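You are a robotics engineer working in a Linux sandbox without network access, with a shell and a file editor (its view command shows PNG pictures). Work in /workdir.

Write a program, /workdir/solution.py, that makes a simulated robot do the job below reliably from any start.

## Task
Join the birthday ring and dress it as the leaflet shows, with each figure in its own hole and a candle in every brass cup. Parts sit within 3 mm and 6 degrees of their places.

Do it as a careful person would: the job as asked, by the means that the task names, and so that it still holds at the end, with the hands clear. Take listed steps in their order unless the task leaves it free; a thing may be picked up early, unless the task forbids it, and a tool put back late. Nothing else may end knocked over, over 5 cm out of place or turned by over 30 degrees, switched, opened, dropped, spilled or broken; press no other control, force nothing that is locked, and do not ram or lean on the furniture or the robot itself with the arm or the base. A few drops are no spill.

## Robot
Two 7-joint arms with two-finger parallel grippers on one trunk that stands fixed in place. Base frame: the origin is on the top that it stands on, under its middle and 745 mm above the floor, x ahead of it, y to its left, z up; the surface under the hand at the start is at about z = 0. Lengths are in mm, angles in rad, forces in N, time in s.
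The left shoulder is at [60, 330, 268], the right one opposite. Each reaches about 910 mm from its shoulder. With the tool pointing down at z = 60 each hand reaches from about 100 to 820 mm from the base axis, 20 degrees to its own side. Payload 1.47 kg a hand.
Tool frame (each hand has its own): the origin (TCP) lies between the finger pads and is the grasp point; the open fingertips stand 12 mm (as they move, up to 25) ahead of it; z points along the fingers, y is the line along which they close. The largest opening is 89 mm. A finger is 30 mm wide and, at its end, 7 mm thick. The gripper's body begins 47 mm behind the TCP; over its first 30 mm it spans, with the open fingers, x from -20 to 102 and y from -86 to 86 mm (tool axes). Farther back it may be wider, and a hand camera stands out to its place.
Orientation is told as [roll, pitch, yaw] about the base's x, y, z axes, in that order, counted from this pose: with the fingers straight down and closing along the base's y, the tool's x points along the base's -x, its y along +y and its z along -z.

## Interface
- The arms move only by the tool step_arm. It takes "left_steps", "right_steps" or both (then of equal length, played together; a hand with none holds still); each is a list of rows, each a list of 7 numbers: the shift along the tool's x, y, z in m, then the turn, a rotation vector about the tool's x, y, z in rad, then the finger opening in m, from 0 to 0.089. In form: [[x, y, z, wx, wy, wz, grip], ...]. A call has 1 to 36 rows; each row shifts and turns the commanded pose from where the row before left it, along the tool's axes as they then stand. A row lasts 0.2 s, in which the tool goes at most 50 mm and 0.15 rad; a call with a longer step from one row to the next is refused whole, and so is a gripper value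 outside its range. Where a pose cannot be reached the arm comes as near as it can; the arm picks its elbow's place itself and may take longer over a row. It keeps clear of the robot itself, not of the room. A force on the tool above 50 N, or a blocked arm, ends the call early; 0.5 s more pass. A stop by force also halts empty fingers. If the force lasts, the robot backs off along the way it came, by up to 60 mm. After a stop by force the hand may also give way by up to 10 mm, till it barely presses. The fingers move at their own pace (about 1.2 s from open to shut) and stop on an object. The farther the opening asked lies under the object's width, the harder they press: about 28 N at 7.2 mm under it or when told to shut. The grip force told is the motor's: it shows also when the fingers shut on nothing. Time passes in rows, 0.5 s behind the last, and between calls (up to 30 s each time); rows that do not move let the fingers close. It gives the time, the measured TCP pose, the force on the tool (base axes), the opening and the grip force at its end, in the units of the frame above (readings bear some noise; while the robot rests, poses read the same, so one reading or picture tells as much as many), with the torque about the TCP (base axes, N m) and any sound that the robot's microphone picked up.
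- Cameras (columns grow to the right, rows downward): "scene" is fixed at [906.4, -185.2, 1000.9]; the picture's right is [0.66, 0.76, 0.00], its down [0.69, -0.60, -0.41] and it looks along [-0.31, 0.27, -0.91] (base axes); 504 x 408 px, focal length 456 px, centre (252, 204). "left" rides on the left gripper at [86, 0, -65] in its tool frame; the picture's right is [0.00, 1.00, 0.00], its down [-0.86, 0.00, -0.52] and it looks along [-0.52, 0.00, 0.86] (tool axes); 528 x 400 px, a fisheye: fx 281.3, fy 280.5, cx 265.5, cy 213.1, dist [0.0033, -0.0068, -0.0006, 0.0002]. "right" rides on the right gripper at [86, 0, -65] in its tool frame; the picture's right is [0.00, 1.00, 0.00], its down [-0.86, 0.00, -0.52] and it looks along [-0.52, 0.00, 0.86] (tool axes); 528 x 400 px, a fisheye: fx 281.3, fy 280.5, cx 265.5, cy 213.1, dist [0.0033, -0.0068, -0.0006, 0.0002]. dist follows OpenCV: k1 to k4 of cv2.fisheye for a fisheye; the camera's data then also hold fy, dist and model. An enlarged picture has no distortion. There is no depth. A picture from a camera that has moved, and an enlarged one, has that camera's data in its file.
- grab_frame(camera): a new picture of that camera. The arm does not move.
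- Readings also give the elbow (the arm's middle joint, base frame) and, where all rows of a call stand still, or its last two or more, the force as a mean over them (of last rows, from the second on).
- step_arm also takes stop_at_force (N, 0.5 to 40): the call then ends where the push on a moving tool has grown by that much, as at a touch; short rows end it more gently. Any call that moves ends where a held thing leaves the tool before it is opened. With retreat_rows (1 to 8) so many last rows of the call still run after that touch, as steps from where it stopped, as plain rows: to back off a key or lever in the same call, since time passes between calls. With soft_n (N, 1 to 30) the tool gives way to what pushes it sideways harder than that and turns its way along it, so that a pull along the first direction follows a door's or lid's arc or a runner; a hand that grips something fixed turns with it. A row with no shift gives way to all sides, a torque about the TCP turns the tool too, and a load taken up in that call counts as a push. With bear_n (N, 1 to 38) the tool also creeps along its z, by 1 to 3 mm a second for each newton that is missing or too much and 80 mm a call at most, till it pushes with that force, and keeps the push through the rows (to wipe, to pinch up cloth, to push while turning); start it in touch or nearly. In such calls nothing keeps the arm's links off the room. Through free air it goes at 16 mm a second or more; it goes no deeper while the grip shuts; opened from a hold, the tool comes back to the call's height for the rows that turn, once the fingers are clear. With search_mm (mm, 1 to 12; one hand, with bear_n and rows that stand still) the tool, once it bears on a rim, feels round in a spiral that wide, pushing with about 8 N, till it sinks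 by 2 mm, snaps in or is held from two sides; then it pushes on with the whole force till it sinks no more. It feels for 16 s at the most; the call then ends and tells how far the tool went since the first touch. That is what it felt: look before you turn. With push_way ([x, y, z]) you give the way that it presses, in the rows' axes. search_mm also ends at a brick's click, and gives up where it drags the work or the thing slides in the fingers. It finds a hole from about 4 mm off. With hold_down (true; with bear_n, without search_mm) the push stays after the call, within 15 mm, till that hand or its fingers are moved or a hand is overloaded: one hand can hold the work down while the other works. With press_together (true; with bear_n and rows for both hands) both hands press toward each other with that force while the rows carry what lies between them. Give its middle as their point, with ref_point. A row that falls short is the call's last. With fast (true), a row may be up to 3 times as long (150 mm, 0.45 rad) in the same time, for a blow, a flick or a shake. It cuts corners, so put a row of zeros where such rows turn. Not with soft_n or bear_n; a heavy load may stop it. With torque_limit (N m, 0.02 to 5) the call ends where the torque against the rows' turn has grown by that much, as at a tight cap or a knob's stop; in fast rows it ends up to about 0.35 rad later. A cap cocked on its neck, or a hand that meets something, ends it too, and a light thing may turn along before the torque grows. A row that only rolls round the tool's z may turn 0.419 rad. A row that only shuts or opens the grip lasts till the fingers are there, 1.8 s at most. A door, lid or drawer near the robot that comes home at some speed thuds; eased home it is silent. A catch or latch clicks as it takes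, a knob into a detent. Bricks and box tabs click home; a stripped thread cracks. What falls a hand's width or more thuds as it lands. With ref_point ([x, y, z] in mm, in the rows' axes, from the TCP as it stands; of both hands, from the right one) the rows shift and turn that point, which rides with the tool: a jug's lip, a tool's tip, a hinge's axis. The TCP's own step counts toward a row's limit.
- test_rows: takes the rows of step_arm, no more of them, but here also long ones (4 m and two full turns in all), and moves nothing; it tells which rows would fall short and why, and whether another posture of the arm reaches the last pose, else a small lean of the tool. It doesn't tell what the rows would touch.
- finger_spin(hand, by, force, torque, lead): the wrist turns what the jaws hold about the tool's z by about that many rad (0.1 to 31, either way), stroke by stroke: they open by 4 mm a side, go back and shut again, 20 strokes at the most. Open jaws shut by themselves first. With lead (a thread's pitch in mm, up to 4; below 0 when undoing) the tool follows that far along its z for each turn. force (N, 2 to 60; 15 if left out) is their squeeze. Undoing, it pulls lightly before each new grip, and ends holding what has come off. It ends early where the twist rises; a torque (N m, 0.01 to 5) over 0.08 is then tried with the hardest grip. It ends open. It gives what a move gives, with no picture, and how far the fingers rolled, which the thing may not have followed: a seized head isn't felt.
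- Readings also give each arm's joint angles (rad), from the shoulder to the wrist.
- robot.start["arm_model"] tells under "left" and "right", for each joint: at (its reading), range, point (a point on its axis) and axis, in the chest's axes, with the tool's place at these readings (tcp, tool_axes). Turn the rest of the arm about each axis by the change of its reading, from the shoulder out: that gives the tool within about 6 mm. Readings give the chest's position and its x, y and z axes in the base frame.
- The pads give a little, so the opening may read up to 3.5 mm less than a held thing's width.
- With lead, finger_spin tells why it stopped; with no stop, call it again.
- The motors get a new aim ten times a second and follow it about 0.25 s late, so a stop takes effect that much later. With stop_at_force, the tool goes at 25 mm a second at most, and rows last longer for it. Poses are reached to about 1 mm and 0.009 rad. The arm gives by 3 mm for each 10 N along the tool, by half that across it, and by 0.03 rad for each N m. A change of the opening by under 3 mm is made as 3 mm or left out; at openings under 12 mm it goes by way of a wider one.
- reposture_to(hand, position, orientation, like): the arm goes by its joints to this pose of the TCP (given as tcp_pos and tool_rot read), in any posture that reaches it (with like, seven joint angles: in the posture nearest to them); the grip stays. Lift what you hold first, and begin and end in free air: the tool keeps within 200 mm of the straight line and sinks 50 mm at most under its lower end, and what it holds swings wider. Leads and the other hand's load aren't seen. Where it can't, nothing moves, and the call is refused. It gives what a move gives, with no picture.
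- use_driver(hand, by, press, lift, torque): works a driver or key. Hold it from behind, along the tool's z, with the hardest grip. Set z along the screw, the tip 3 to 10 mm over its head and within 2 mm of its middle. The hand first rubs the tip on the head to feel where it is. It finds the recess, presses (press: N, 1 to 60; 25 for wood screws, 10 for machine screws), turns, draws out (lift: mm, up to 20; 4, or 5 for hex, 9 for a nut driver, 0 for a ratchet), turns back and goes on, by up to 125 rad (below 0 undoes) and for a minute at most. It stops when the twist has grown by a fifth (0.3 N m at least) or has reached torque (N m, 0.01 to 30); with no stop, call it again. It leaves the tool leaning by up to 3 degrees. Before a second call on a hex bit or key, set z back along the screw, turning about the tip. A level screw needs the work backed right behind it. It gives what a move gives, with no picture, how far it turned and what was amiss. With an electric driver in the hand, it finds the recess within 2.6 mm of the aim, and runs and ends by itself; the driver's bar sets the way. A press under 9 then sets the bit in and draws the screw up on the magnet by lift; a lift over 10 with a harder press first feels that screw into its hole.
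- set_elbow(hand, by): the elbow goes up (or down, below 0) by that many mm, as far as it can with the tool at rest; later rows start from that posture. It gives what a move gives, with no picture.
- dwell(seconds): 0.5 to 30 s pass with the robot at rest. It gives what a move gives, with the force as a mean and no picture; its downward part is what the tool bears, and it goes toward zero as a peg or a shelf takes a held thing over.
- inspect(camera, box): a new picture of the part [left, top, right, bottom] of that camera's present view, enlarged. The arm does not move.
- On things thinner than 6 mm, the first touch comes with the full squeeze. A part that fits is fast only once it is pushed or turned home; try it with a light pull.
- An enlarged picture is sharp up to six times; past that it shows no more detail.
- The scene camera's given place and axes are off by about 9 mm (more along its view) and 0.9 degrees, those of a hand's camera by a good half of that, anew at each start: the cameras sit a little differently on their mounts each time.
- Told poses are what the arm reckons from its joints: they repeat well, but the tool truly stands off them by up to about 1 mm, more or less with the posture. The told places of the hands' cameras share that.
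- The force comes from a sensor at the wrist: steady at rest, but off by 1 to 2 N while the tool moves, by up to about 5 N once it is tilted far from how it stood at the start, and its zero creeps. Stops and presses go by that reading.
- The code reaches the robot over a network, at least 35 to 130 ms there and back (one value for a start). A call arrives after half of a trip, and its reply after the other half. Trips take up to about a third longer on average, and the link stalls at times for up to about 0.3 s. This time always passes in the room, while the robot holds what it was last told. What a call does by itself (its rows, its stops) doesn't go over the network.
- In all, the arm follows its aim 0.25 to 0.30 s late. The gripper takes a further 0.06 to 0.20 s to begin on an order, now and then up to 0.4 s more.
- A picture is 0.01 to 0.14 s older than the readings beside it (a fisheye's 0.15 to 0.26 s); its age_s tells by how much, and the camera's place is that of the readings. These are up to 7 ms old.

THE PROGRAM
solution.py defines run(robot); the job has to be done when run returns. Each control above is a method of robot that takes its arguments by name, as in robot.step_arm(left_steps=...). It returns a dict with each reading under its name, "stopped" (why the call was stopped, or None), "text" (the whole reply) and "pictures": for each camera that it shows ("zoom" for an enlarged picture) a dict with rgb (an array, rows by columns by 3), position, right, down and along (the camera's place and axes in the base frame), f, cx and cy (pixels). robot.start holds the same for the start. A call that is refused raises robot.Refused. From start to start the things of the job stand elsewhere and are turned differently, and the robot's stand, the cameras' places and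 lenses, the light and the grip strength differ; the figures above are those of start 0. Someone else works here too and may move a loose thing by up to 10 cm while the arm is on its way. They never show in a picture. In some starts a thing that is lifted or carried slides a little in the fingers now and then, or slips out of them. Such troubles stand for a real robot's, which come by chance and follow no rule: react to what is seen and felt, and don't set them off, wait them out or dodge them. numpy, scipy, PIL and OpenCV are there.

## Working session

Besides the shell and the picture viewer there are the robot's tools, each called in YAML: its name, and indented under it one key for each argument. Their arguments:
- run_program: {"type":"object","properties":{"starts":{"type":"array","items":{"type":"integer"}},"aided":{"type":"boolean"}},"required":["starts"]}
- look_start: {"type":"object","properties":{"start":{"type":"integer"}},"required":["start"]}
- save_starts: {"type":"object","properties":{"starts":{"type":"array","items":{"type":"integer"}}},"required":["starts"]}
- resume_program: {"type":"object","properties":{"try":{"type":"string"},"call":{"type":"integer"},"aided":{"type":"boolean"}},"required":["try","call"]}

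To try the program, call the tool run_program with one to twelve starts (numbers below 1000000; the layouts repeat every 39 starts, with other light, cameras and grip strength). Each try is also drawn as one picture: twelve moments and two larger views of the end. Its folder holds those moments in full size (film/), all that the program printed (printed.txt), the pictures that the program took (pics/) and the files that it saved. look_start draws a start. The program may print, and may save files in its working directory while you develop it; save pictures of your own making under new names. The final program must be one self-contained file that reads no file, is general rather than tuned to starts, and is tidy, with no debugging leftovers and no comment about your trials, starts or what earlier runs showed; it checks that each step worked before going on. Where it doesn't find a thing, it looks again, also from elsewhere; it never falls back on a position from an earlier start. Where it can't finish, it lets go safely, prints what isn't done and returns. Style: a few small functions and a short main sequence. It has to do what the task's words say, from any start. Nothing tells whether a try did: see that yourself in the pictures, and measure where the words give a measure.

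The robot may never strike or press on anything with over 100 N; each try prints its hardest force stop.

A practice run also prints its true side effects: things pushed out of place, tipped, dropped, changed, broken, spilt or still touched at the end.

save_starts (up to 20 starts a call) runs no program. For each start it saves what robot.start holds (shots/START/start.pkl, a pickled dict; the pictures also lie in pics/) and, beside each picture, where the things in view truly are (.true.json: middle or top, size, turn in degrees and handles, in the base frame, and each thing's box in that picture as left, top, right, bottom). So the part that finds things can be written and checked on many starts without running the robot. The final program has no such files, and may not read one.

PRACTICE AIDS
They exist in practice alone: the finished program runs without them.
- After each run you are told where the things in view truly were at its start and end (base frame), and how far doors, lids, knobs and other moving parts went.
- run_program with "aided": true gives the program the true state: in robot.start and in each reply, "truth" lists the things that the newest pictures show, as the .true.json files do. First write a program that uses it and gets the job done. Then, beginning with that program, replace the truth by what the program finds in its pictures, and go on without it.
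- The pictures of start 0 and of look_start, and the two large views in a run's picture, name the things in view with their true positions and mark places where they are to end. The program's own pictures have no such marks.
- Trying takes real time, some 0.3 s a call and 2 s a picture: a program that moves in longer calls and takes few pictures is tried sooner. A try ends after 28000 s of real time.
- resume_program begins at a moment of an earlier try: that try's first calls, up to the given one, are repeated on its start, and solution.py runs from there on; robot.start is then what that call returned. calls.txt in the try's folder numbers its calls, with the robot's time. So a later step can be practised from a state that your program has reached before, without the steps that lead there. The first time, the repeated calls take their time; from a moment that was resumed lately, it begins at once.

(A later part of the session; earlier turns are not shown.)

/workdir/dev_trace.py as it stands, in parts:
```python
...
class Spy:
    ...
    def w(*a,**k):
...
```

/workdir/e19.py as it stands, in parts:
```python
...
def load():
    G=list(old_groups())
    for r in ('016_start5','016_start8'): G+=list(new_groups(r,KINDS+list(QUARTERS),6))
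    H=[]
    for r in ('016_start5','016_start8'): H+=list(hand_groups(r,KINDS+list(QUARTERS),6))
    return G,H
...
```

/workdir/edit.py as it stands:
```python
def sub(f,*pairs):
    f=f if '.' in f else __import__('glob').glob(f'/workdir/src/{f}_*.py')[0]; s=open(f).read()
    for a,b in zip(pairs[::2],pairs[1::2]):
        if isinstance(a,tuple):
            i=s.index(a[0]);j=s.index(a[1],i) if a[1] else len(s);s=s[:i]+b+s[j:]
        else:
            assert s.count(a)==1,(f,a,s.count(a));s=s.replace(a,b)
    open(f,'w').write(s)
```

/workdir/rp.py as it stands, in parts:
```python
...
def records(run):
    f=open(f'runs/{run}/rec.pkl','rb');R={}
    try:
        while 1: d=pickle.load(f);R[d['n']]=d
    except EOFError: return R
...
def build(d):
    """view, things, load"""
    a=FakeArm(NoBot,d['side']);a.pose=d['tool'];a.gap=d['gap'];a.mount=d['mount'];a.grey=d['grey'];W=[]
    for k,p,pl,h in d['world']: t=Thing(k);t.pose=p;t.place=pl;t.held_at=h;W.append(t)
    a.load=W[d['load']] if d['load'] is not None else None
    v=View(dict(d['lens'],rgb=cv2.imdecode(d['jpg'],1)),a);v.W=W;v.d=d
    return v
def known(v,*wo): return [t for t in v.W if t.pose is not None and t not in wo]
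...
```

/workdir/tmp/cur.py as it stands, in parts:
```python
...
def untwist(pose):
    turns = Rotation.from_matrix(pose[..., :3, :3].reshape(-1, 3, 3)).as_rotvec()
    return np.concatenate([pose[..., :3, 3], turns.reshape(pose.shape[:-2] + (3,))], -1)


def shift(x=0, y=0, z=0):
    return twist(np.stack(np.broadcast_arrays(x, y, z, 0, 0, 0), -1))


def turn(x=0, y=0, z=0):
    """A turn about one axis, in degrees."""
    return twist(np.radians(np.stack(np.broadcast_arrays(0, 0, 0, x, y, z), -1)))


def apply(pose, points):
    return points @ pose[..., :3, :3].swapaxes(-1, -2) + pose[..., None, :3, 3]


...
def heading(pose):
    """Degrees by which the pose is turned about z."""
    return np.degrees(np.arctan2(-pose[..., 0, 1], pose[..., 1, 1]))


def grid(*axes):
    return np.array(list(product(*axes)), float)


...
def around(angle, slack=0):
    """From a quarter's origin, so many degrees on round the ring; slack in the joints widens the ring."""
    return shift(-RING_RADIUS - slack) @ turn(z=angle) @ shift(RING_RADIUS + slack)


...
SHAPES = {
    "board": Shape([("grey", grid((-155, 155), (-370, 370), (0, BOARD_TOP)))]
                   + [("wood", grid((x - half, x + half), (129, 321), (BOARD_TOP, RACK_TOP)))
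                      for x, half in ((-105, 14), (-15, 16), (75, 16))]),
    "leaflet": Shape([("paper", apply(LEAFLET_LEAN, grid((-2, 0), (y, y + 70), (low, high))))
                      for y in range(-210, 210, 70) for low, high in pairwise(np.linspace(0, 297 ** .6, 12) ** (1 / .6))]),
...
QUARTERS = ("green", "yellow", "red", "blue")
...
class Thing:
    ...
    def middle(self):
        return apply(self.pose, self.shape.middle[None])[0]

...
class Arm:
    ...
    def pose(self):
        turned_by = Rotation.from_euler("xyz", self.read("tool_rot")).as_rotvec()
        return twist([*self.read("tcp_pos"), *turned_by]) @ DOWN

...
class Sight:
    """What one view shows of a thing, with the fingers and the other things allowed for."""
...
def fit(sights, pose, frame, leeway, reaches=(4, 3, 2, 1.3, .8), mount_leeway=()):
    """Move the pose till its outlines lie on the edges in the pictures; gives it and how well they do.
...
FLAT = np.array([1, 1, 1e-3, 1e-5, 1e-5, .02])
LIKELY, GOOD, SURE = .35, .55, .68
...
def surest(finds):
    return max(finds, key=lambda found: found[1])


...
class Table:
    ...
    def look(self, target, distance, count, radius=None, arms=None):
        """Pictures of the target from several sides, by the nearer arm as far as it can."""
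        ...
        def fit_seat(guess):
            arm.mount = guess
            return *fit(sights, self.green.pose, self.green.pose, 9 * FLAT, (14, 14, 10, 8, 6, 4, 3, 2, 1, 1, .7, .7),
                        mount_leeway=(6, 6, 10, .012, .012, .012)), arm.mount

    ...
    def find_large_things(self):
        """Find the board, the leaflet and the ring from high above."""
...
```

View /workdir/tmp/b.png

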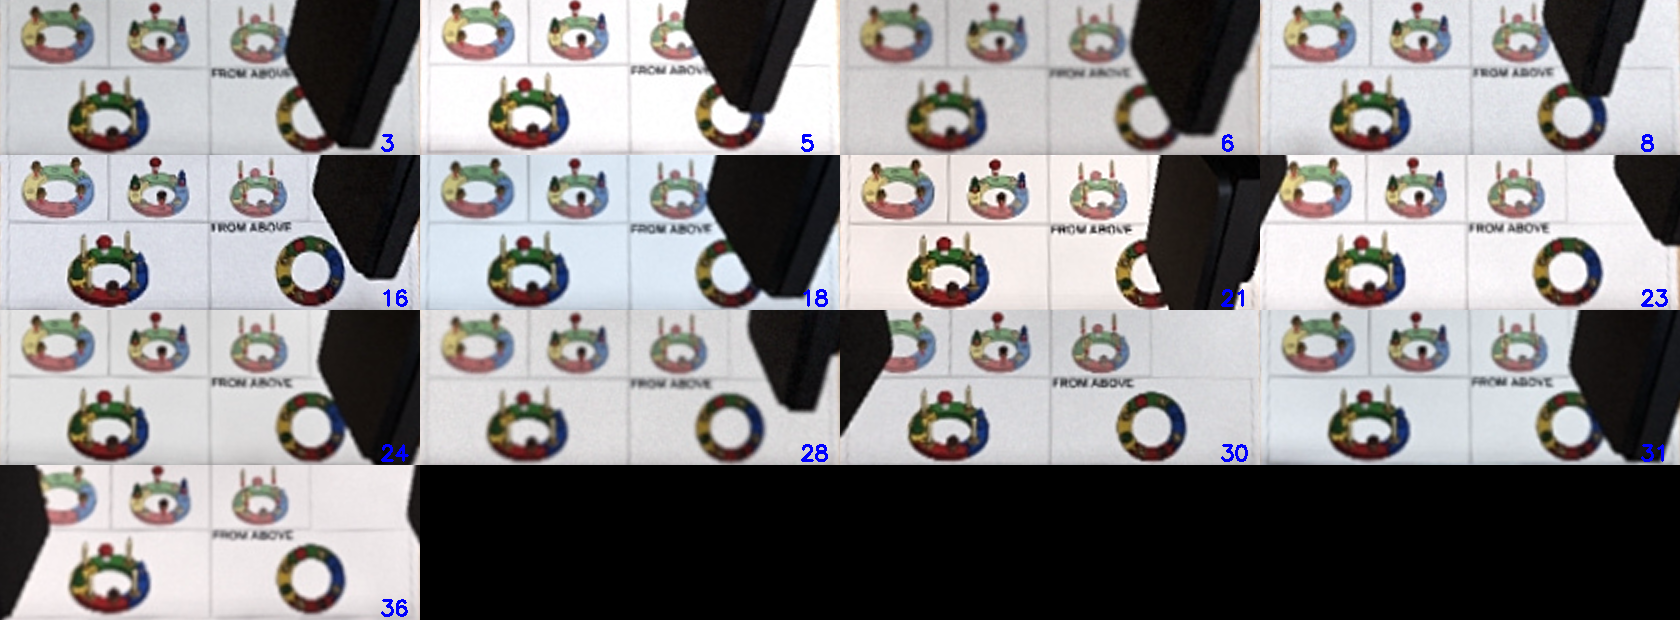

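View /workdir/tmp/a.png

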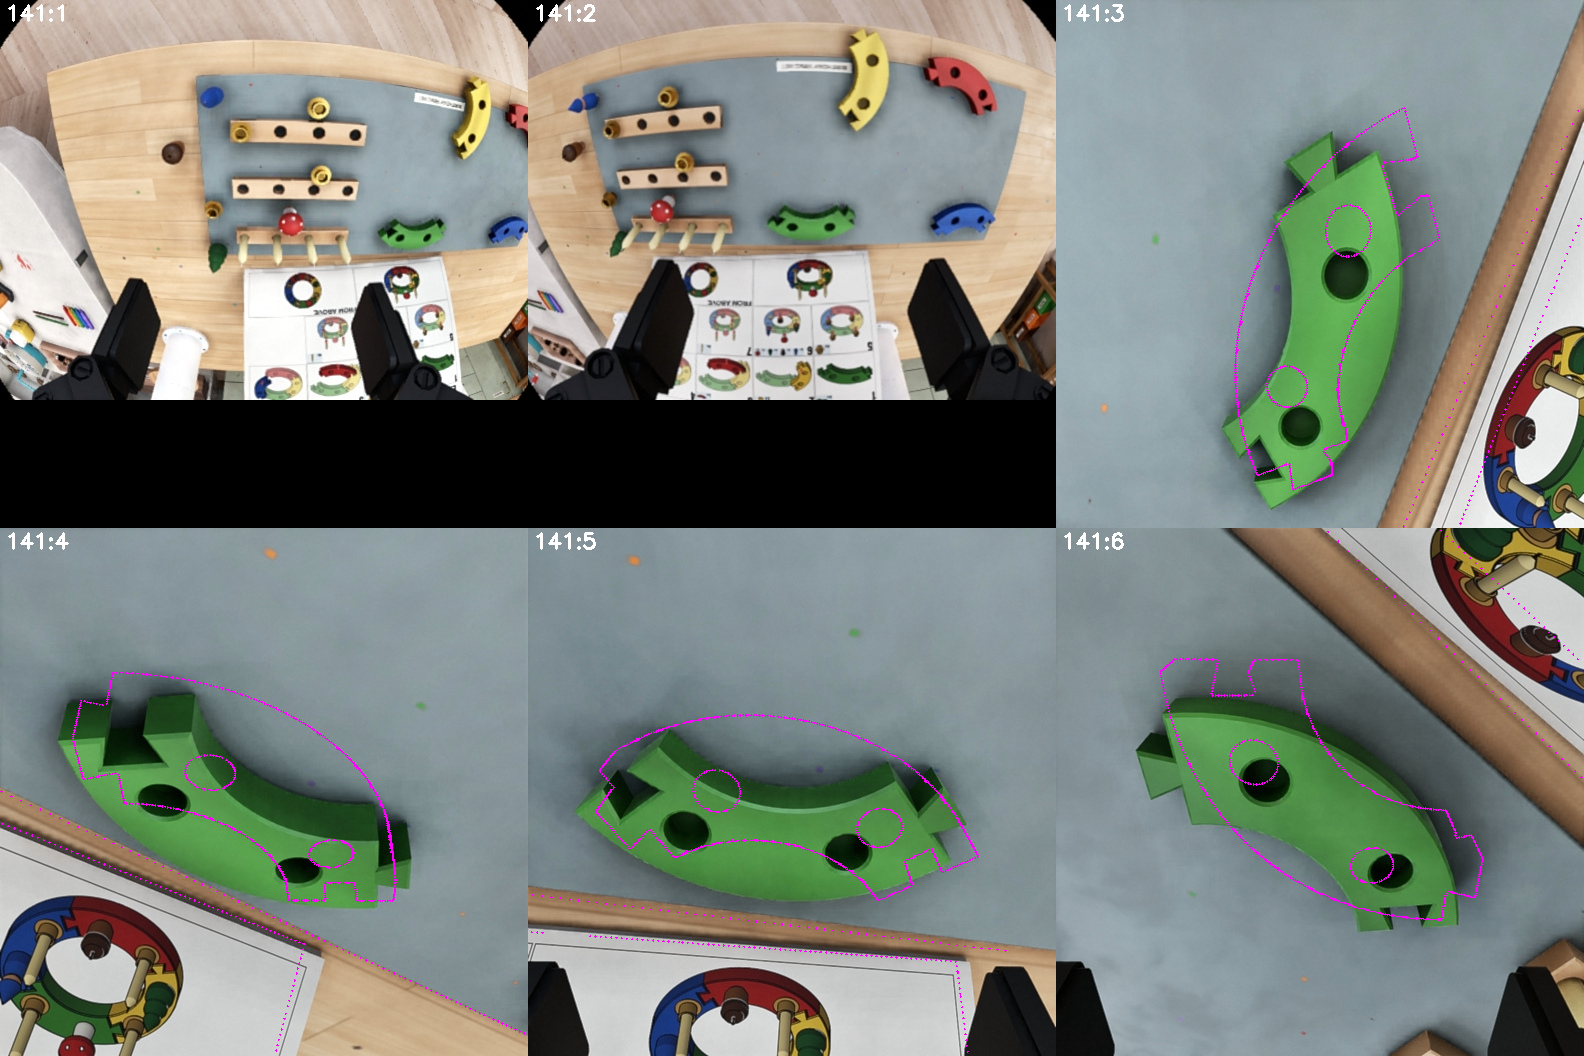

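```bash
cd /workdir && export OMP_NUM_THREADS=1 && python3 - <<'E'
from edit import sub
sub('e',('        def fit_seat(guess):','            if support < SURE:'),'''        def fit_seat(pose, seat):
            arm.mount = seat
            return *fit(sights, pose, pose, 9 * FLAT, (14, 14, 10, 8, 6, 4, 3, 2, 1, 1, .7, .7),
                        mount_leeway=(6, 6, 10, .012, .012, .012)), arm.mount

        self.find_large_things()
        for arm in self.arms:
            views = [view for distance in (280, 190) for view in self.look(self.green.middle, distance, 2, 90, [arm])]
            sights = self.sights(views, self.green)
            either_way = self.green.pose, self.green.pose @ shift(-12) @ turn(z=180)
            guesses = product(either_way, shift(*grid((-7, 0, 7), (-7, 0, 7)).T))
            self.green.pose, support, arm.mount = surest(fit_seat(*guess) for guess in guesses)
''')
E
cat > e51.py <<'E'
from rp import *
R=records('025_start141');V=[build(R[n]) for n in (3,4,5,6)];arm=V[0].arm
for v in V: v.arm=arm
g=V[0].W[2];S=[Sight(v,g,known(v,g)) for v in V];true=R[20]['world'][2][1]
print(untwist(inv(g.pose)@true).round(1),g.shape.cloud.mean(0).round(1),g.shape.middle.round(1))
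for p in (g.pose,g.pose@shift(-12)@turn(z=180)):
    o=[]
    for m in shift(*grid((-7,0,7),(-7,0,7)).T):
        arm.mount=m;o.append(fit(S,p,p,9*FLAT,(14,14,10,8,6,4,3,2,1,1,.7,.7),(6,6,10,.012,.012,.012))[1])
    print(np.round(o,2))
E
python3 e51.py; grep -h -A2 'fills False cup' runs/02[2-5]*/log.txt | grep -v '^--' | grep -v 'locate cup \[' | cut -c1-130 | sed -E 's/ +/ /g'
```

```text
[-21.1   3.8   0.   -0.    0.   -3. ] [-7.4  2.8 10. ] [-8.6  0.1 10. ]
[0.11 0.15 0.14 0.12 0.18 0.13 0.16 0.13 0.12]
[0.9  0.9  0.91 0.91 0.91 0.51 0.91 0.91 0.38]
 1139 c474 v132 fills False cup yellow [0.4, -1.1, -1.2] t6 h0.0 q=0.75 [err [-1.8, 0.6, -0.6] true tilt 0]
 1156 c483 v135 fills True cup yellow [0.1, 0.2, -0.1] t0 h-0.0 q=0.82 [err [-0.5, 0.3, 0.5] true tilt 0]
 1622 c702 v185 fills False cup yellow [-0.5, -0.7, -1.8] t7 h-0.0 q=0.71 [err [-1.1, 2.1, -1.1] true tilt 0]
 1640 c711 v188 fills True cup yellow [-0.0, 0.3, -0.5] t0 h0.0 q=0.87 [err [-0.3, 1.2, 0.3] true tilt 0]
 1714 c749 v197 fills False cup yellow [-0.6, -0.2, -2.1] t8 h-0.0 q=0.72 [err [-0.6, 2.0, -1.3] true tilt 0]
 1730 c758 v200 fills True cup yellow [0.1, 0.5, -0.5] t0 h0.0 q=0.86 [err [-0.2, 1.1, 0.3] true tilt 0]
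 893 c380 v95 fills False cup yellow [-0.3, -0.7, -2.2] t9 h0.0 q=0.74 [err [0.2, 0.0, -2.0] true tilt 0]
 912 c389 v98 fills True cup yellow [-0.2, 0.4, 0.1] t0 h0.0 q=0.85 [err [1.2, -0.5, 0.3] true tilt 0]
 1002 c431 v107 fills False cup yellow [-0.4, -0.3, -1.4] t7 h-0.0 q=0.75 [err [-0.2, 0.2, -1.5] true tilt 0]
 1023 c440 v110 fills True cup yellow [-0.2, 0.3, 0.5] t0 h0.0 q=0.89 [err [0.4, -0.2, 0.4] true tilt 0]
 1101 c478 v119 fills False cup yellow [-0.5, -0.2, -2.2] t8 h-0.0 q=0.73 [err [0.8, -0.2, -1.9] true tilt 0]
 1120 c487 v122 fills True cup yellow [-0.2, 0.4, 0.3] t0 h0.0 q=0.89 [err [1.3, -0.7, 0.6] true tilt 0]
 1203 c530 v131 fills False cup yellow [-0.4, -0.6, -2.3] t9 h-0.0 q=0.73 [err [-0.7, 0.0, -2.1] true tilt 0]
 1221 c539 v134 fills True cup yellow [-0.1, 0.6, 0.1] t0 h-0.0 q=0.90 [err [0.3, -0.8, 0.3] true tilt 0]
 1305 c578 v143 fills False cup yellow [-0.4, -0.2, -2.4] t8 h-0.0 q=0.73 [err [-0.3, 0.1, -1.9] true tilt 0]
 1324 c587 v146 fills True cup yellow [-0.2, 0.6, 0.1] t0 h-0.0 q=0.87 [err [0.4, -0.4, 0.5] true tilt 0]
 1612 c684 v196 fills False cup yellow [-0.3, -0.9, -1.8] t7 h-0.0 q=0.74 [err [0.1, 1.2, -1.6] true tilt 0]
 1638 c695 v199 fills True cup yellow [1.2, -1.1, -0.0] t0 h-0.0 q=0.88 [err [-0.7, -0.1, 0.2] true tilt 0]
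 1806 c769 v217 fills False cup yellow [-0.2, -1.0, -2.1] t7 h0.0 q=0.71 [err [-0.2, 0.8, -2.0] true tilt 0]
 1839 c781 v220 fills True cup yellow [0.9, -1.1, -0.2] t0 h-0.0 q=0.87 [err [-0.7, -0.2, -0.1] true tilt 0]
 978 c437 v110 fills False cup yellow [-0.9, -0.7, -2.5] t9 h0.0 q=0.71 [err [-0.1, 0.3, -2.1] true tilt 0]
 995 c446 v113 fills True cup yellow [-0.2, 0.3, -0.1] t0 h0.0 q=0.87 [err [0.5, -0.6, 0.3] true tilt 0]
 1487 c659 v177 fills False cup yellow [-0.1, -1.5, -1.2] t7 h-0.0 q=0.75 [err [-1.8, 1.4, -0.6] true tilt 0]
 1505 c668 v180 fills True cup yellow [-0.0, 0.1, -0.5] t0 h-0.0 q=0.87 [err [-0.3, 0.8, 0.0] true tilt 0]
 1184 c532 v136 fills False cup yellow [-0.2, -0.3, -2.6] t8 h-0.0 q=0.73 [err [-0.6, 1.8, -1.8] true tilt 0]
 1211 c543 v139 fills True cup yellow [0.9, 1.2, -0.3] t0 h0.0 q=0.88 [err [0.4, 0.2, 0.6] true tilt 0]
 1112 c467 v117 fills False cup yellow [-0.6, -0.2, -1.0] t7 h-0.0 q=0.76 [err [0.3, 0.8, -1.0] true tilt 0]
 1129 c476 v120 fills True cup yellow [-0.6, 0.2, -0.1] t0 h-0.0 q=0.86 [err [0.7, 0.6, -0.0] true tilt 0]
 1639 c701 v176 fills False cup yellow [-0.6, -0.4, -1.8] t7 h-0.0 q=0.73 [err [-0.3, -0.0, -2.0] true tilt 0]
 1656 c710 v179 fills True cup yellow [-0.7, -0.0, 0.1] t0 h-0.0 q=0.84 [err [0.0, -0.1, -0.1] true tilt 0]
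 846 c361 v104 fills False cup yellow [-0.6, -1.5, -2.5] t10 h-0.0 q=0.69 [err [-0.2, 0.3, -2.0] true tilt 0]
 862 c370 v107 fills True cup yellow [-0.0, -0.4, -0.3] t0 h0.0 q=0.87 [err [0.6, -0.6, 0.1] true tilt 0]
 933 c424 v110 fills False cup yellow [-0.0, -0.2, -2.4] t6 h0.0 q=0.73 [err [-1.5, 1.3, -2.0] true tilt 0]
 965 c437 v113 fills True cup yellow [0.4, 1.5, 0.5] t0 h-0.0 q=0.89 [err [-0.1, 0.3, 0.8] true tilt 0]
 767 c321 v83 fills False cup yellow [-0.3, -0.3, -3.1] t7 h0.0 q=0.72 [err [-0.9, 0.3, -2.4] true tilt 0]
 783 c330 v86 fills True cup yellow [0.3, 0.4, -0.7] t0 h0.0 q=0.85 [err [-0.5, -0.5, -0.0] true tilt 0]
 936 c408 v104 fills False cup yellow [-0.3, -0.3, -2.7] t8 h0.0 q=0.73 [err [-0.9, 1.5, -2.1] true tilt 0]
 954 c417 v107 fills True cup yellow [0.2, 0.7, -0.5] t0 h0.0 q=0.87 [err [-0.2, 0.6, 0.1] true tilt 0]
 751 c320 v84 fills False cup yellow [-0.4, -0.6, -2.6] t9 h0.0 q=0.72 [err [-2.0, 0.9, -2.1] true tilt 0]
 770 c329 v87 fills True cup yellow [-0.1, 0.3, -0.7] t0 h-0.0 q=0.84 [err [-1.2, 0.3, -0.1] true tilt 0]
 1225 c529 v140 fills False cup yellow [-1.1, -1.5, -2.8] t13 h0.0 q=0.72 [err [-2.7, 1.6, -2.4] true tilt 0]
 1243 c538 v143 fills True cup yellow [-0.1, 0.2, -0.1] t0 h-0.0 q=0.89 [err [-1.6, 0.0, 0.3] true tilt 0]
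 1439 c620 v161 fills False cup yellow [-0.4, -0.6, -2.4] t9 h0.0 q=0.73 [err [-2.1, 0.6, -2.0] true tilt 0]
 1455 c629 v164 fills True cup yellow [-0.1, 0.1, -0.0] t0 h0.0 q=0.84 [err [-1.5, 0.2, 0.4] true tilt 0]
```

```bash
cd /workdir && python3 - <<'E'
import json,cv2
d=json.load(open('shots/0/pics/000_scene.true.json')) if __import__('os').path.exists('shots/0/pics/000_scene.true.json') else None
import glob;print(glob.glob('shots/0/*')+glob.glob('shots/0/pics/*')+glob.glob('pics/*')[:3])
if d: 
    L=d if isinstance(d,list) else d.get('things',d);print(type(d),[x['name'] for x in L]);print(set(k for x in L for k in x))
im=cv2.imread('start0/pics/000_scene.png');cv2.imwrite('tmp/a.png',cv2.resize(im,None,fx=2.4,fy=2.4,interpolation=cv2.INTER_CUBIC))
E
```

```text
['shots/0/start.pkl', 'shots/0/pics', 'shots/0/pics/000_scene.png', 'shots/0/pics/000_left.json', 'shots/0/pics/000_left.png', 'shots/0/pics/000_scene.json', 'shots/0/pics/000_scene.true.json', 'shots/0/pics/000_right.true.json', 'shots/0/pics/000_right.png', 'shots/0/pics/000_left.true.json', 'shots/0/pics/000_right.json']
<class 'dict'> ['yellow ring quarter', 'red ring quarter', 'blue ring quarter', 'brass candle cup', 'brass candle cup', 'brass candle cup', 'brass candle cup', 'birthday candle', 'birthday candle', 'birthday candle', 'birthday candle', 'turned toadstool figure', 'turned fir figure', 'turned acorn figure', 'turned gnome figure', 'green ring quarter']
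{'foot_top_z', 'tilt', 'yaw', 'name', 'size', 'box', 'centre'}
```

View /workdir/tmp/a.png

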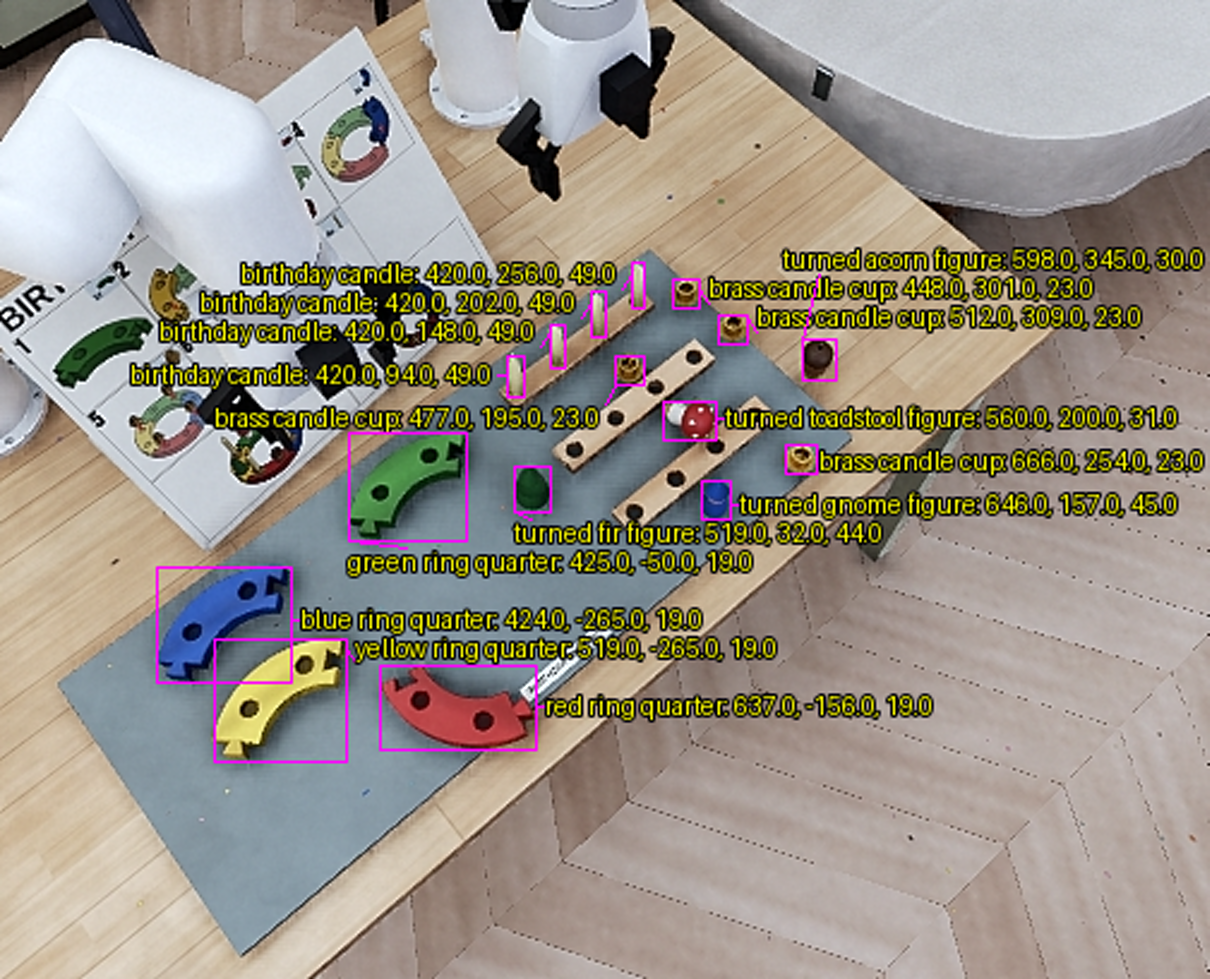

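```bash
cd /workdir && export OMP_NUM_THREADS=1 && cat > e52.py <<'E'
from rp import *
import os
for run in sorted(os.listdir('runs')):
    if run[:3] not in sys.argv[1:]: continue
    R=records(run);d=R[max(R)];W=d['world'];G=W[2][1];o=[];hs=[];g0=next(e for e in R.values() if 'calibrate' not in e['why'])['world'][2][1]
    for k in (1,2,3):
        nom=G@around(90*k);P=W[2+k][1]
        pts=np.r_[[SHAPES['green'].middle],[around(a)[:3,3] for a in(-22.5,22.5)]]
        o.append(norm((apply(P,pts)-apply(nom,pts))[:,:2],axis=1).max());hs.append(heading(inv(nom)@P))
    ab=max(norm((W[2+k][1]-g0@around(90*k))[:2,3]) for k in range(4))
    print(run,'rel',np.round(o,1),np.round(hs,1),'abs %.1f'%ab)
E
python3 e52.py 022 023 024 025
```

```text
022_start110 rel [0.4 0.7 0.4] [ 0.4 -0.4  0. ] abs 3.2
022_start82 rel [0.4 0.4 0.4] [-0.6  0.4 -0.1] abs 6.6
023_start100 rel [2.7 3.1 2.4] [-1.6  0.5 -1.6] abs 24.8
023_start103 rel [1.1 1.1 1.2] [-0.2 -0.1 -0.4] abs 2.2
023_start105 rel [0.2 0.4 0.4] [-0.1  0.1 -0.1] abs 4.0
023_start107 rel [1.5 3.1 2.4] [1.1 0.7 1.3] abs 5.0
023_start111 rel [0.4 1.3 1.2] [ 0.3 -0.4  0.6] abs 2.1
023_start112 rel [2.2 3.1 3.1] [ 1.6 -0.3  1.5] abs 1.0
023_start113 rel [0.6 0.7 0.5] [0.1 0.1 0.1] abs 4.8
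023_start115 rel [0.5 0.3 1. ] [ 0.  -0.4  0.3] abs 2.8
023_start80 rel [1.7 2.3 1.5] [-0.6  0.1 -1. ] abs 2.3
023_start88 rel [1.1 1.1 1.1] [-0.   0.3 -0.8] abs 2.6
023_start93 rel [0.5 0.9 0.6] [ 0.2 -0.2  0.3] abs 2.6
023_start98 rel [0.5 1.9 2.1] [-0.3 -0.4 -0.8] abs 6.5
024_start120 rel [2.2 2.3 0.8] [-1.1 -0.3 -0.7] abs 3.5
025_start122 rel [1.  0.8 0.4] [0.4 0.1 0.4] abs 5.5
025_start123 rel [0.9 0.9 1. ] [ 0.6 -0.3  0.3] abs 2.4
025_start125 rel [1.3 2.3 1.4] [1.2 0.4 0.4] abs 5.6
025_start133 rel [0.4 0.3 0.3] [-0.2  0.1  0.2] abs 2.7
025_start135 rel [0.4 0.8 1.1] [-0.5 -0.3 -0.4] abs 3.7
025_start138 rel [0.7 1.8 1.8] [ 0.4 -0.   1. ] abs 1.4
025_start140 rel [1.  0.8 0.4] [0.4 0.3 0.3] abs 1.5
025_start141 rel [1.5 1.6 0.7] [0.2 0.2 0.6] abs 2.0
025_start145 rel [0.4 1.1 0.8] [ 0.3 -0.1 -0. ] abs 1.5
025_start147 rel [1.6 1.3 1.2] [-0.5  0.  -0.6] abs 1.8
025_start148 rel [1.  0.8 1.1] [-0.4 -0.1 -0.5] abs 4.5
025_start153 rel [1.7 2.1 1.4] [-0.5  0.6 -0.8] abs 5.7
```

```bash
cd /workdir && export OMP_NUM_THREADS=1 && cat > e53.py <<'E'
from rp import *
import os
for run in sys.argv[1:]:
    R=records(run);print(run);last=None;prev=None
    for n,d in R.items():
        if prev is not None and 'check_ring' in prev['why'] and 'check_ring' not in d['why'] or n==max(R):
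            W=d['world'];G=W[2][1];cnt=sum(w[2] for w in W[2:])
            if cnt<2 or cnt==last: prev=d;continue
            last=cnt
            hs=[heading(inv(G@around(90*k))@W[2+k][1]) if W[2+k][2] else np.nan for k in (1,2,3)]
            ty={x['name'].split()[0]:x['yaw'] for x in prev['truth'] if 'quarter' in x['name']}
            T=[(ty[q]-b+180)%360-180 if q in ty else None for q,b in zip(QUARTERS,(90,180,-90,0))]
            if cnt in(2,3,4,6,8,10,12,16): print(f'  {cnt:2d} g{(heading(G))%360-180:5.1f}',np.round(hs,1),T)
        prev=d
E
python3 e53.py 023_start107 023_start112 023_start100 025_start125 024_start120 023_start80 025_start153
```

```text
023_start107
   2 g  0.8 [ 1. nan nan] [1.0, 2.0, -134.0, -33.0]
   3 g  0.9 [ 1.2 -0.2  nan] [1.0, 2.0, 1.0, -33.0]
   4 g  1.2 [0.6 0.3 1.3] [1.0, 2.0, 1.0, 2.0]
   6 g  1.2 [1.1 0.4 1.4] [1.0, 2.0, 1.0, 2.0]
   8 g  1.1 [1.  0.5 1.1] [1.0, 2.0, 1.0, 2.0]
  10 g  1.3 [0.9 0.6 0.8] [1.0, 2.0, 1.0, 2.0]
  12 g  1.0 [1.2 1.  1. ] [1.0, 2.0, 1.0, 2.0]
  16 g  1.2 [1.1 0.7 1.3] [1.0, 2.0, 1.0, 2.0]
023_start112
   2 g -0.5 [-0.6  nan  nan] [None, -1.0, -155.0, -30.0]
   3 g -0.8 [-0.3 -0.4  nan] [-1.0, -1.0, -1.0, -30.0]
   4 g -1.2 [ 0.6 -0.2  0.9] [-1.0, 0.0, -1.0, 0.0]
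   6 g -1.3 [1.4 0.  1.3] [-1.0, 0.0, -1.0, 0.0]
   8 g -1.3 [ 1.5 -0.   1.4] [-1.0, 0.0, -1.0, 0.0]
  10 g -1.2 [ 1.4 -0.3  1.5] [None, 0.0, -1.0, 0.0]
  12 g -1.3 [ 1.6 -0.5  1.5] [None, 0.0, -1.0, 0.0]
  16 g -0.6 [ 1.6 -0.3  1.5] [-1.0, 0.0, -1.0, 0.0]
023_start100
   2 g -0.1 [-0.7  nan  nan] [None, -1.0, 162.0, -64.0]
   3 g -0.0 [-0.7 -0.4  nan] [0.0, -1.0, 0.0, -64.0]
   4 g  0.1 [-1.  -0.2 -1.1] [0.0, -1.0, 0.0, -1.0]
   6 g -0.3 [-0.6  0.2 -0.9] [None, -1.0, 0.0, -1.0]
   8 g -0.2 [-0.5  0.  -1. ] [None, -1.0, 0.0, -1.0]
  10 g -0.2 [-2.2 -0.2 -2.4] [None, -3.0, 0.0, -3.0]
  12 g -0.5 [-2.   0.1 -1.9] [-1.0, -3.0, -1.0, -3.0]
  16 g -0.6 [-1.6  0.5 -1.6] [-1.0, -2.0, -1.0, -3.0]
025_start125
   2 g  0.9 [-0.2  nan  nan] [None, 1.0, -30.0, -96.0]
   3 g  0.9 [-0.2 -0.2  nan] [1.0, 1.0, 1.0, -96.0]
   4 g  0.7 [-0.1 -0.3  0.1] [1.0, 1.0, 0.0, 1.0]
   6 g  0.4 [0.6 0.1 0.2] [1.0, 1.0, 0.0, 1.0]
   8 g  0.7 [ 1.  -0.   0.5] [1.0, 2.0, 1.0, 1.0]
  10 g  0.4 [1.6 0.2 0.6] [1.0, 2.0, 1.0, 1.0]
  12 g  0.6 [1.2 0.3 0.8] [1.0, 2.0, 1.0, 1.0]
  16 g  1.0 [1.2 0.4 0.4] [None, 2.0, 1.0, 1.0]
024_start120
   2 g  0.1 [ 0. nan nan] [None, 0.0, 39.0, 90.0]
   3 g  0.3 [-0.2 -0.5  nan] [0.0, 0.0, 0.0, 90.0]
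   4 g  0.4 [-0.7 -0.3 -0.4] [0.0, 0.0, 0.0, 0.0]
   6 g  0.4 [-0.2  0.1 -0.8] [0.0, 0.0, 0.0, 0.0]
   8 g  0.4 [-0.5  0.  -0.6] [0.0, 0.0, 0.0, 0.0]
  10 g  1.0 [-0.8 -0.2 -0.9] [None, 0.0, 1.0, 0.0]
  12 g  1.3 [-0.9 -0.  -0.8] [None, 0.0, 1.0, 0.0]
  16 g  1.9 [-1.1 -0.3 -0.7] [2.0, 1.0, 1.0, 0.0]
023_start80
   2 g -0.2 [-0.9  nan  nan] [0.0, -1.0, 173.0, 90.0]
   3 g -0.1 [-1.2 -0.7  nan] [None, -1.0, -1.0, 90.0]
   4 g -0.4 [-0.9 -0.2 -1. ] [0.0, -1.0, -1.0, -2.0]
   6 g -0.7 [-1.   0.1 -1. ] [0.0, -2.0, -1.0, -2.0]
   8 g -0.5 [-1.  -0.5 -1.3] [0.0, -2.0, -1.0, -2.0]
  10 g -0.6 [-0.2  0.1 -0.7] [-1.0, -1.0, -1.0, -2.0]
  12 g -0.6 [-0.8  0.1 -0.8] [-1.0, -1.0, -1.0, -2.0]
  16 g -0.6 [-0.6  0.1 -1. ] [None, -1.0, -1.0, -2.0]
025_start153
   2 g  0.9 [0.1 nan nan] [1.0, 1.0, -157.0, -93.0]
   3 g  0.8 [1.  0.4 nan] [1.0, 2.0, 1.0, -93.0]
   4 g  0.8 [0.9 0.2 0.5] [1.0, 1.0, 1.0, 1.0]
   6 g  1.1 [0.5 0.4 0. ] [1.0, 1.0, 1.0, 1.0]
   8 g  1.2 [-0.1  0.4 -0.6] [None, 1.0, 1.0, 1.0]
  10 g  1.4 [-0.5  0.5 -1.1] [None, 1.0, 2.0, 0.0]
  12 g  1.3 [-0.4  0.6 -0.7] [1.0, 1.0, 2.0, 1.0]
  16 g  1.8 [-0.5  0.6 -0.8] [1.0, 1.0, 2.0, 1.0]
```

```bash
cd /workdir && export OMP_NUM_THREADS=1 && cat > e54.py <<'E'
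from rp import *
import os
S=[]
for run in sorted(os.listdir('runs')):
    if run[:3] not in sys.argv[1:]: continue
    R=records(run);prev=None;o={}
    for n,d in R.items():
        if prev is not None and 'check_ring' in prev['why'] and 'check_ring' not in d['why']:
            W=d['world'];G=W[2][1];cnt=sum(w[2] for w in W[2:])
            if cnt>=3: o[cnt]=(inv(G@around(180))@W[4][1])[:2,3]
        prev=d
    s=[o.get(k,[np.nan]*2) for k in range(3,16)];S.append(s);print(run[4:].ljust(9),' '.join('%4.1f'%x[1] for x in s),' radial %.1f'%np.nanmean([x[0] for x in s]))
S=np.array(S)[...,1];print('rms',np.sqrt(np.nanmean(S**2,0)).round(1));print('step',np.nanstd(np.diff(S),0).round(1));print('mean',np.nanmean(S,0).round(1))
E
python3 e54.py 022 023 024 025
```

```text
start110   0.7  0.0  0.3  0.2  0.4  0.2 -0.7  0.5  0.3  0.2  0.0  0.1  0.4  radial 0.5
start82   -1.2 -0.5 -0.3  0.7  0.8  0.4  1.0 -0.2 -0.3 -0.5 -0.3 -0.2  0.0  radial 0.3
start100  -1.5 -2.7 -2.4 -1.5 -1.8 -1.6 -3.9 -4.8 -4.2 -4.1 -4.4 -4.2 -2.8  radial 1.1
start103   1.4  1.5  1.6  1.5  1.4  1.2  1.8  1.5  0.0 -0.2 -0.7 -1.0 -0.4  radial 0.6
start105  -1.0 -1.8  0.3  0.0 -0.3 -0.5 -0.6 -1.0 -0.6 -0.1  0.2  0.2 -0.0  radial 0.3
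start107   2.1  2.3  3.3  2.8  2.5  2.4  2.3  2.1  2.1  2.7  1.8  2.3  2.7  radial 1.0
start111   0.1  0.7  0.1  0.3  0.3  0.5  1.8  1.5  0.2  0.2  0.3  0.4  0.2  radial 0.9
start112  -0.5  1.7  2.6  2.8  2.7  2.9  3.1  2.9  3.0  2.8  3.1  3.0  3.0  radial 0.5
start113   0.8  1.5  2.0  2.2  1.7  0.9  1.5  0.6  0.3  0.6  0.2  1.1  0.6  radial 0.5
start115   0.8 -0.2  0.9  0.7  1.2  1.2  0.3  0.3 -0.5 -0.3  0.6  0.8  0.0  radial -0.0
start80   -2.4 -2.4 -2.5 -2.0 -2.2 -2.3 -1.8 -1.4 -1.3 -1.9 -2.0 -1.9 -2.2  radial 0.5
start88   -1.6 -0.4 -0.4 -0.6 -1.2 -0.8 -0.9 -1.4 -0.8 -1.2 -1.1 -0.8 -0.8  radial 0.6
start93   -0.5  0.8  0.7  0.5  0.5  0.6  0.2  0.8 -0.1  0.2  0.6  0.4  0.4  radial 0.6
start98    0.1  0.6  0.1 -0.6 -0.6 -0.3  0.3 -0.2  0.7 -0.1 -0.4 -0.7 -0.6  radial 1.7
start120  -0.5 -1.4 -1.3 -1.3 -1.5 -1.2 -1.4 -2.0 -1.9 -2.1 -2.4 -2.9 -2.0  radial 1.0
start122  -0.1  0.3  1.8  0.9  0.7  0.5 -0.1 -0.1 -0.3  0.2  0.5  0.4  0.8  radial 0.2
start123  -0.5  1.5  1.4  1.6  1.3  1.8  1.6  1.6  1.1  0.9  0.5  0.4  0.1  radial 0.3
start125  -0.3 -0.1 -0.1  0.5  1.5  1.3  1.5  2.3  1.9  1.9  1.8  1.9  2.0  radial 0.8
start133  -0.4  0.9  1.0  1.1  0.0  0.4 -0.2  0.2  1.0 -0.1 -0.4 -0.1  0.3  radial 0.4
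start135  -2.1 -1.7 -1.6 -1.3 -1.8 -2.1 -1.6 -0.4 -0.5 -0.5 -0.4 -0.4 -0.6  radial 0.3
start138   1.0  0.0  0.3  0.6  0.5  0.5  0.6  1.5  1.2  1.0  1.1  1.5  1.4  radial 0.7
start140  -1.0  0.4 -0.2  0.4  0.1  0.1  0.0 -0.2 -0.4  0.2  0.4  0.4  0.7  radial 0.4
start141  -0.6 -0.3 -0.4 -0.7 -0.3 -0.7  0.2  0.7  0.5  0.5  0.4  0.4  0.2  radial 1.4
start145  -1.1  1.4  1.3  1.5  0.9  0.9  0.4  0.7  0.6  0.2  0.2  0.4  0.5  radial 0.4
start147  -0.2 -0.1 -0.4 -0.1 -0.4 -0.4 -1.1 -1.3 -1.8 -1.3 -0.9 -1.0 -0.8  radial 0.9
start148  -0.3 -0.8 -0.4 -0.6 -0.5 -1.3 -1.8 -1.2 -1.3 -0.6 -0.2 -0.2 -0.8  radial 0.6
start153   1.3  1.2  0.7  0.5 -0.8 -0.9 -2.1 -1.5 -1.5 -1.0 -1.1 -1.3 -1.0  radial 0.9
rms [1.1 1.3 1.4 1.3 1.3 1.3 1.5 1.6 1.4 1.4 1.4 1.5 1.3]
step [1.  0.6 0.4 0.4 0.3 0.7 0.6 0.5 0.4 0.4 0.3 0.4]
mean [-0.3  0.1  0.3  0.4  0.2  0.1  0.   0.1 -0.1 -0.1 -0.1 -0.   0.1]
```

```bash
cd /workdir && ls && wc -l src/*.py && cat build.sh
```

```text
body.py
build.sh
dev.py
dev_collect.py
dev_rest.py
dev_trace.py
ds.py
e1.py
e10.py
e11.py
e12.py
e13.py
e14.py
e15.py
e16.py
e17.py
e18.py
e19.py
e2.py
e20.py
e21.py
e22.py
e23.py
e24.py
e25.py
e26.py
e27.py
e28.py
e28b.py
e28c.py
e28d.py
e29.py
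e3.py
e30.py
e31.py
e32.py
e33.py
e34.py
e35.py
e36.py
e37.py
e38.py
e39.py
e4.py
e40.py
e41.py
e42.py
e43.py
e44.py
e45.py
e46.py
e47.py
e48.py
e49.py
e5.py
e50.py
e51.py
e52.py
e53.py
e54.py
e6.py
e7.py
e8.py
e9.py
edit.py
kin.py
lg.sh
lib0.py
off.py
pics
rp.py
runs
sb.sh
shots
solution.py
src
start0
sv.py
tmp
tools_sheet.py
traj.py
truth.py
vis0.py
  212 src/a_model.py
  262 src/b_hand.py
  232 src/c_see.py
   93 src/d_find.py
  249 src/e_table.py
  308 src/f_work.py
 1356 total
#!/bin/bash
cd /workdir; cat src/[a-z]_*.py $1 > solution.py
```

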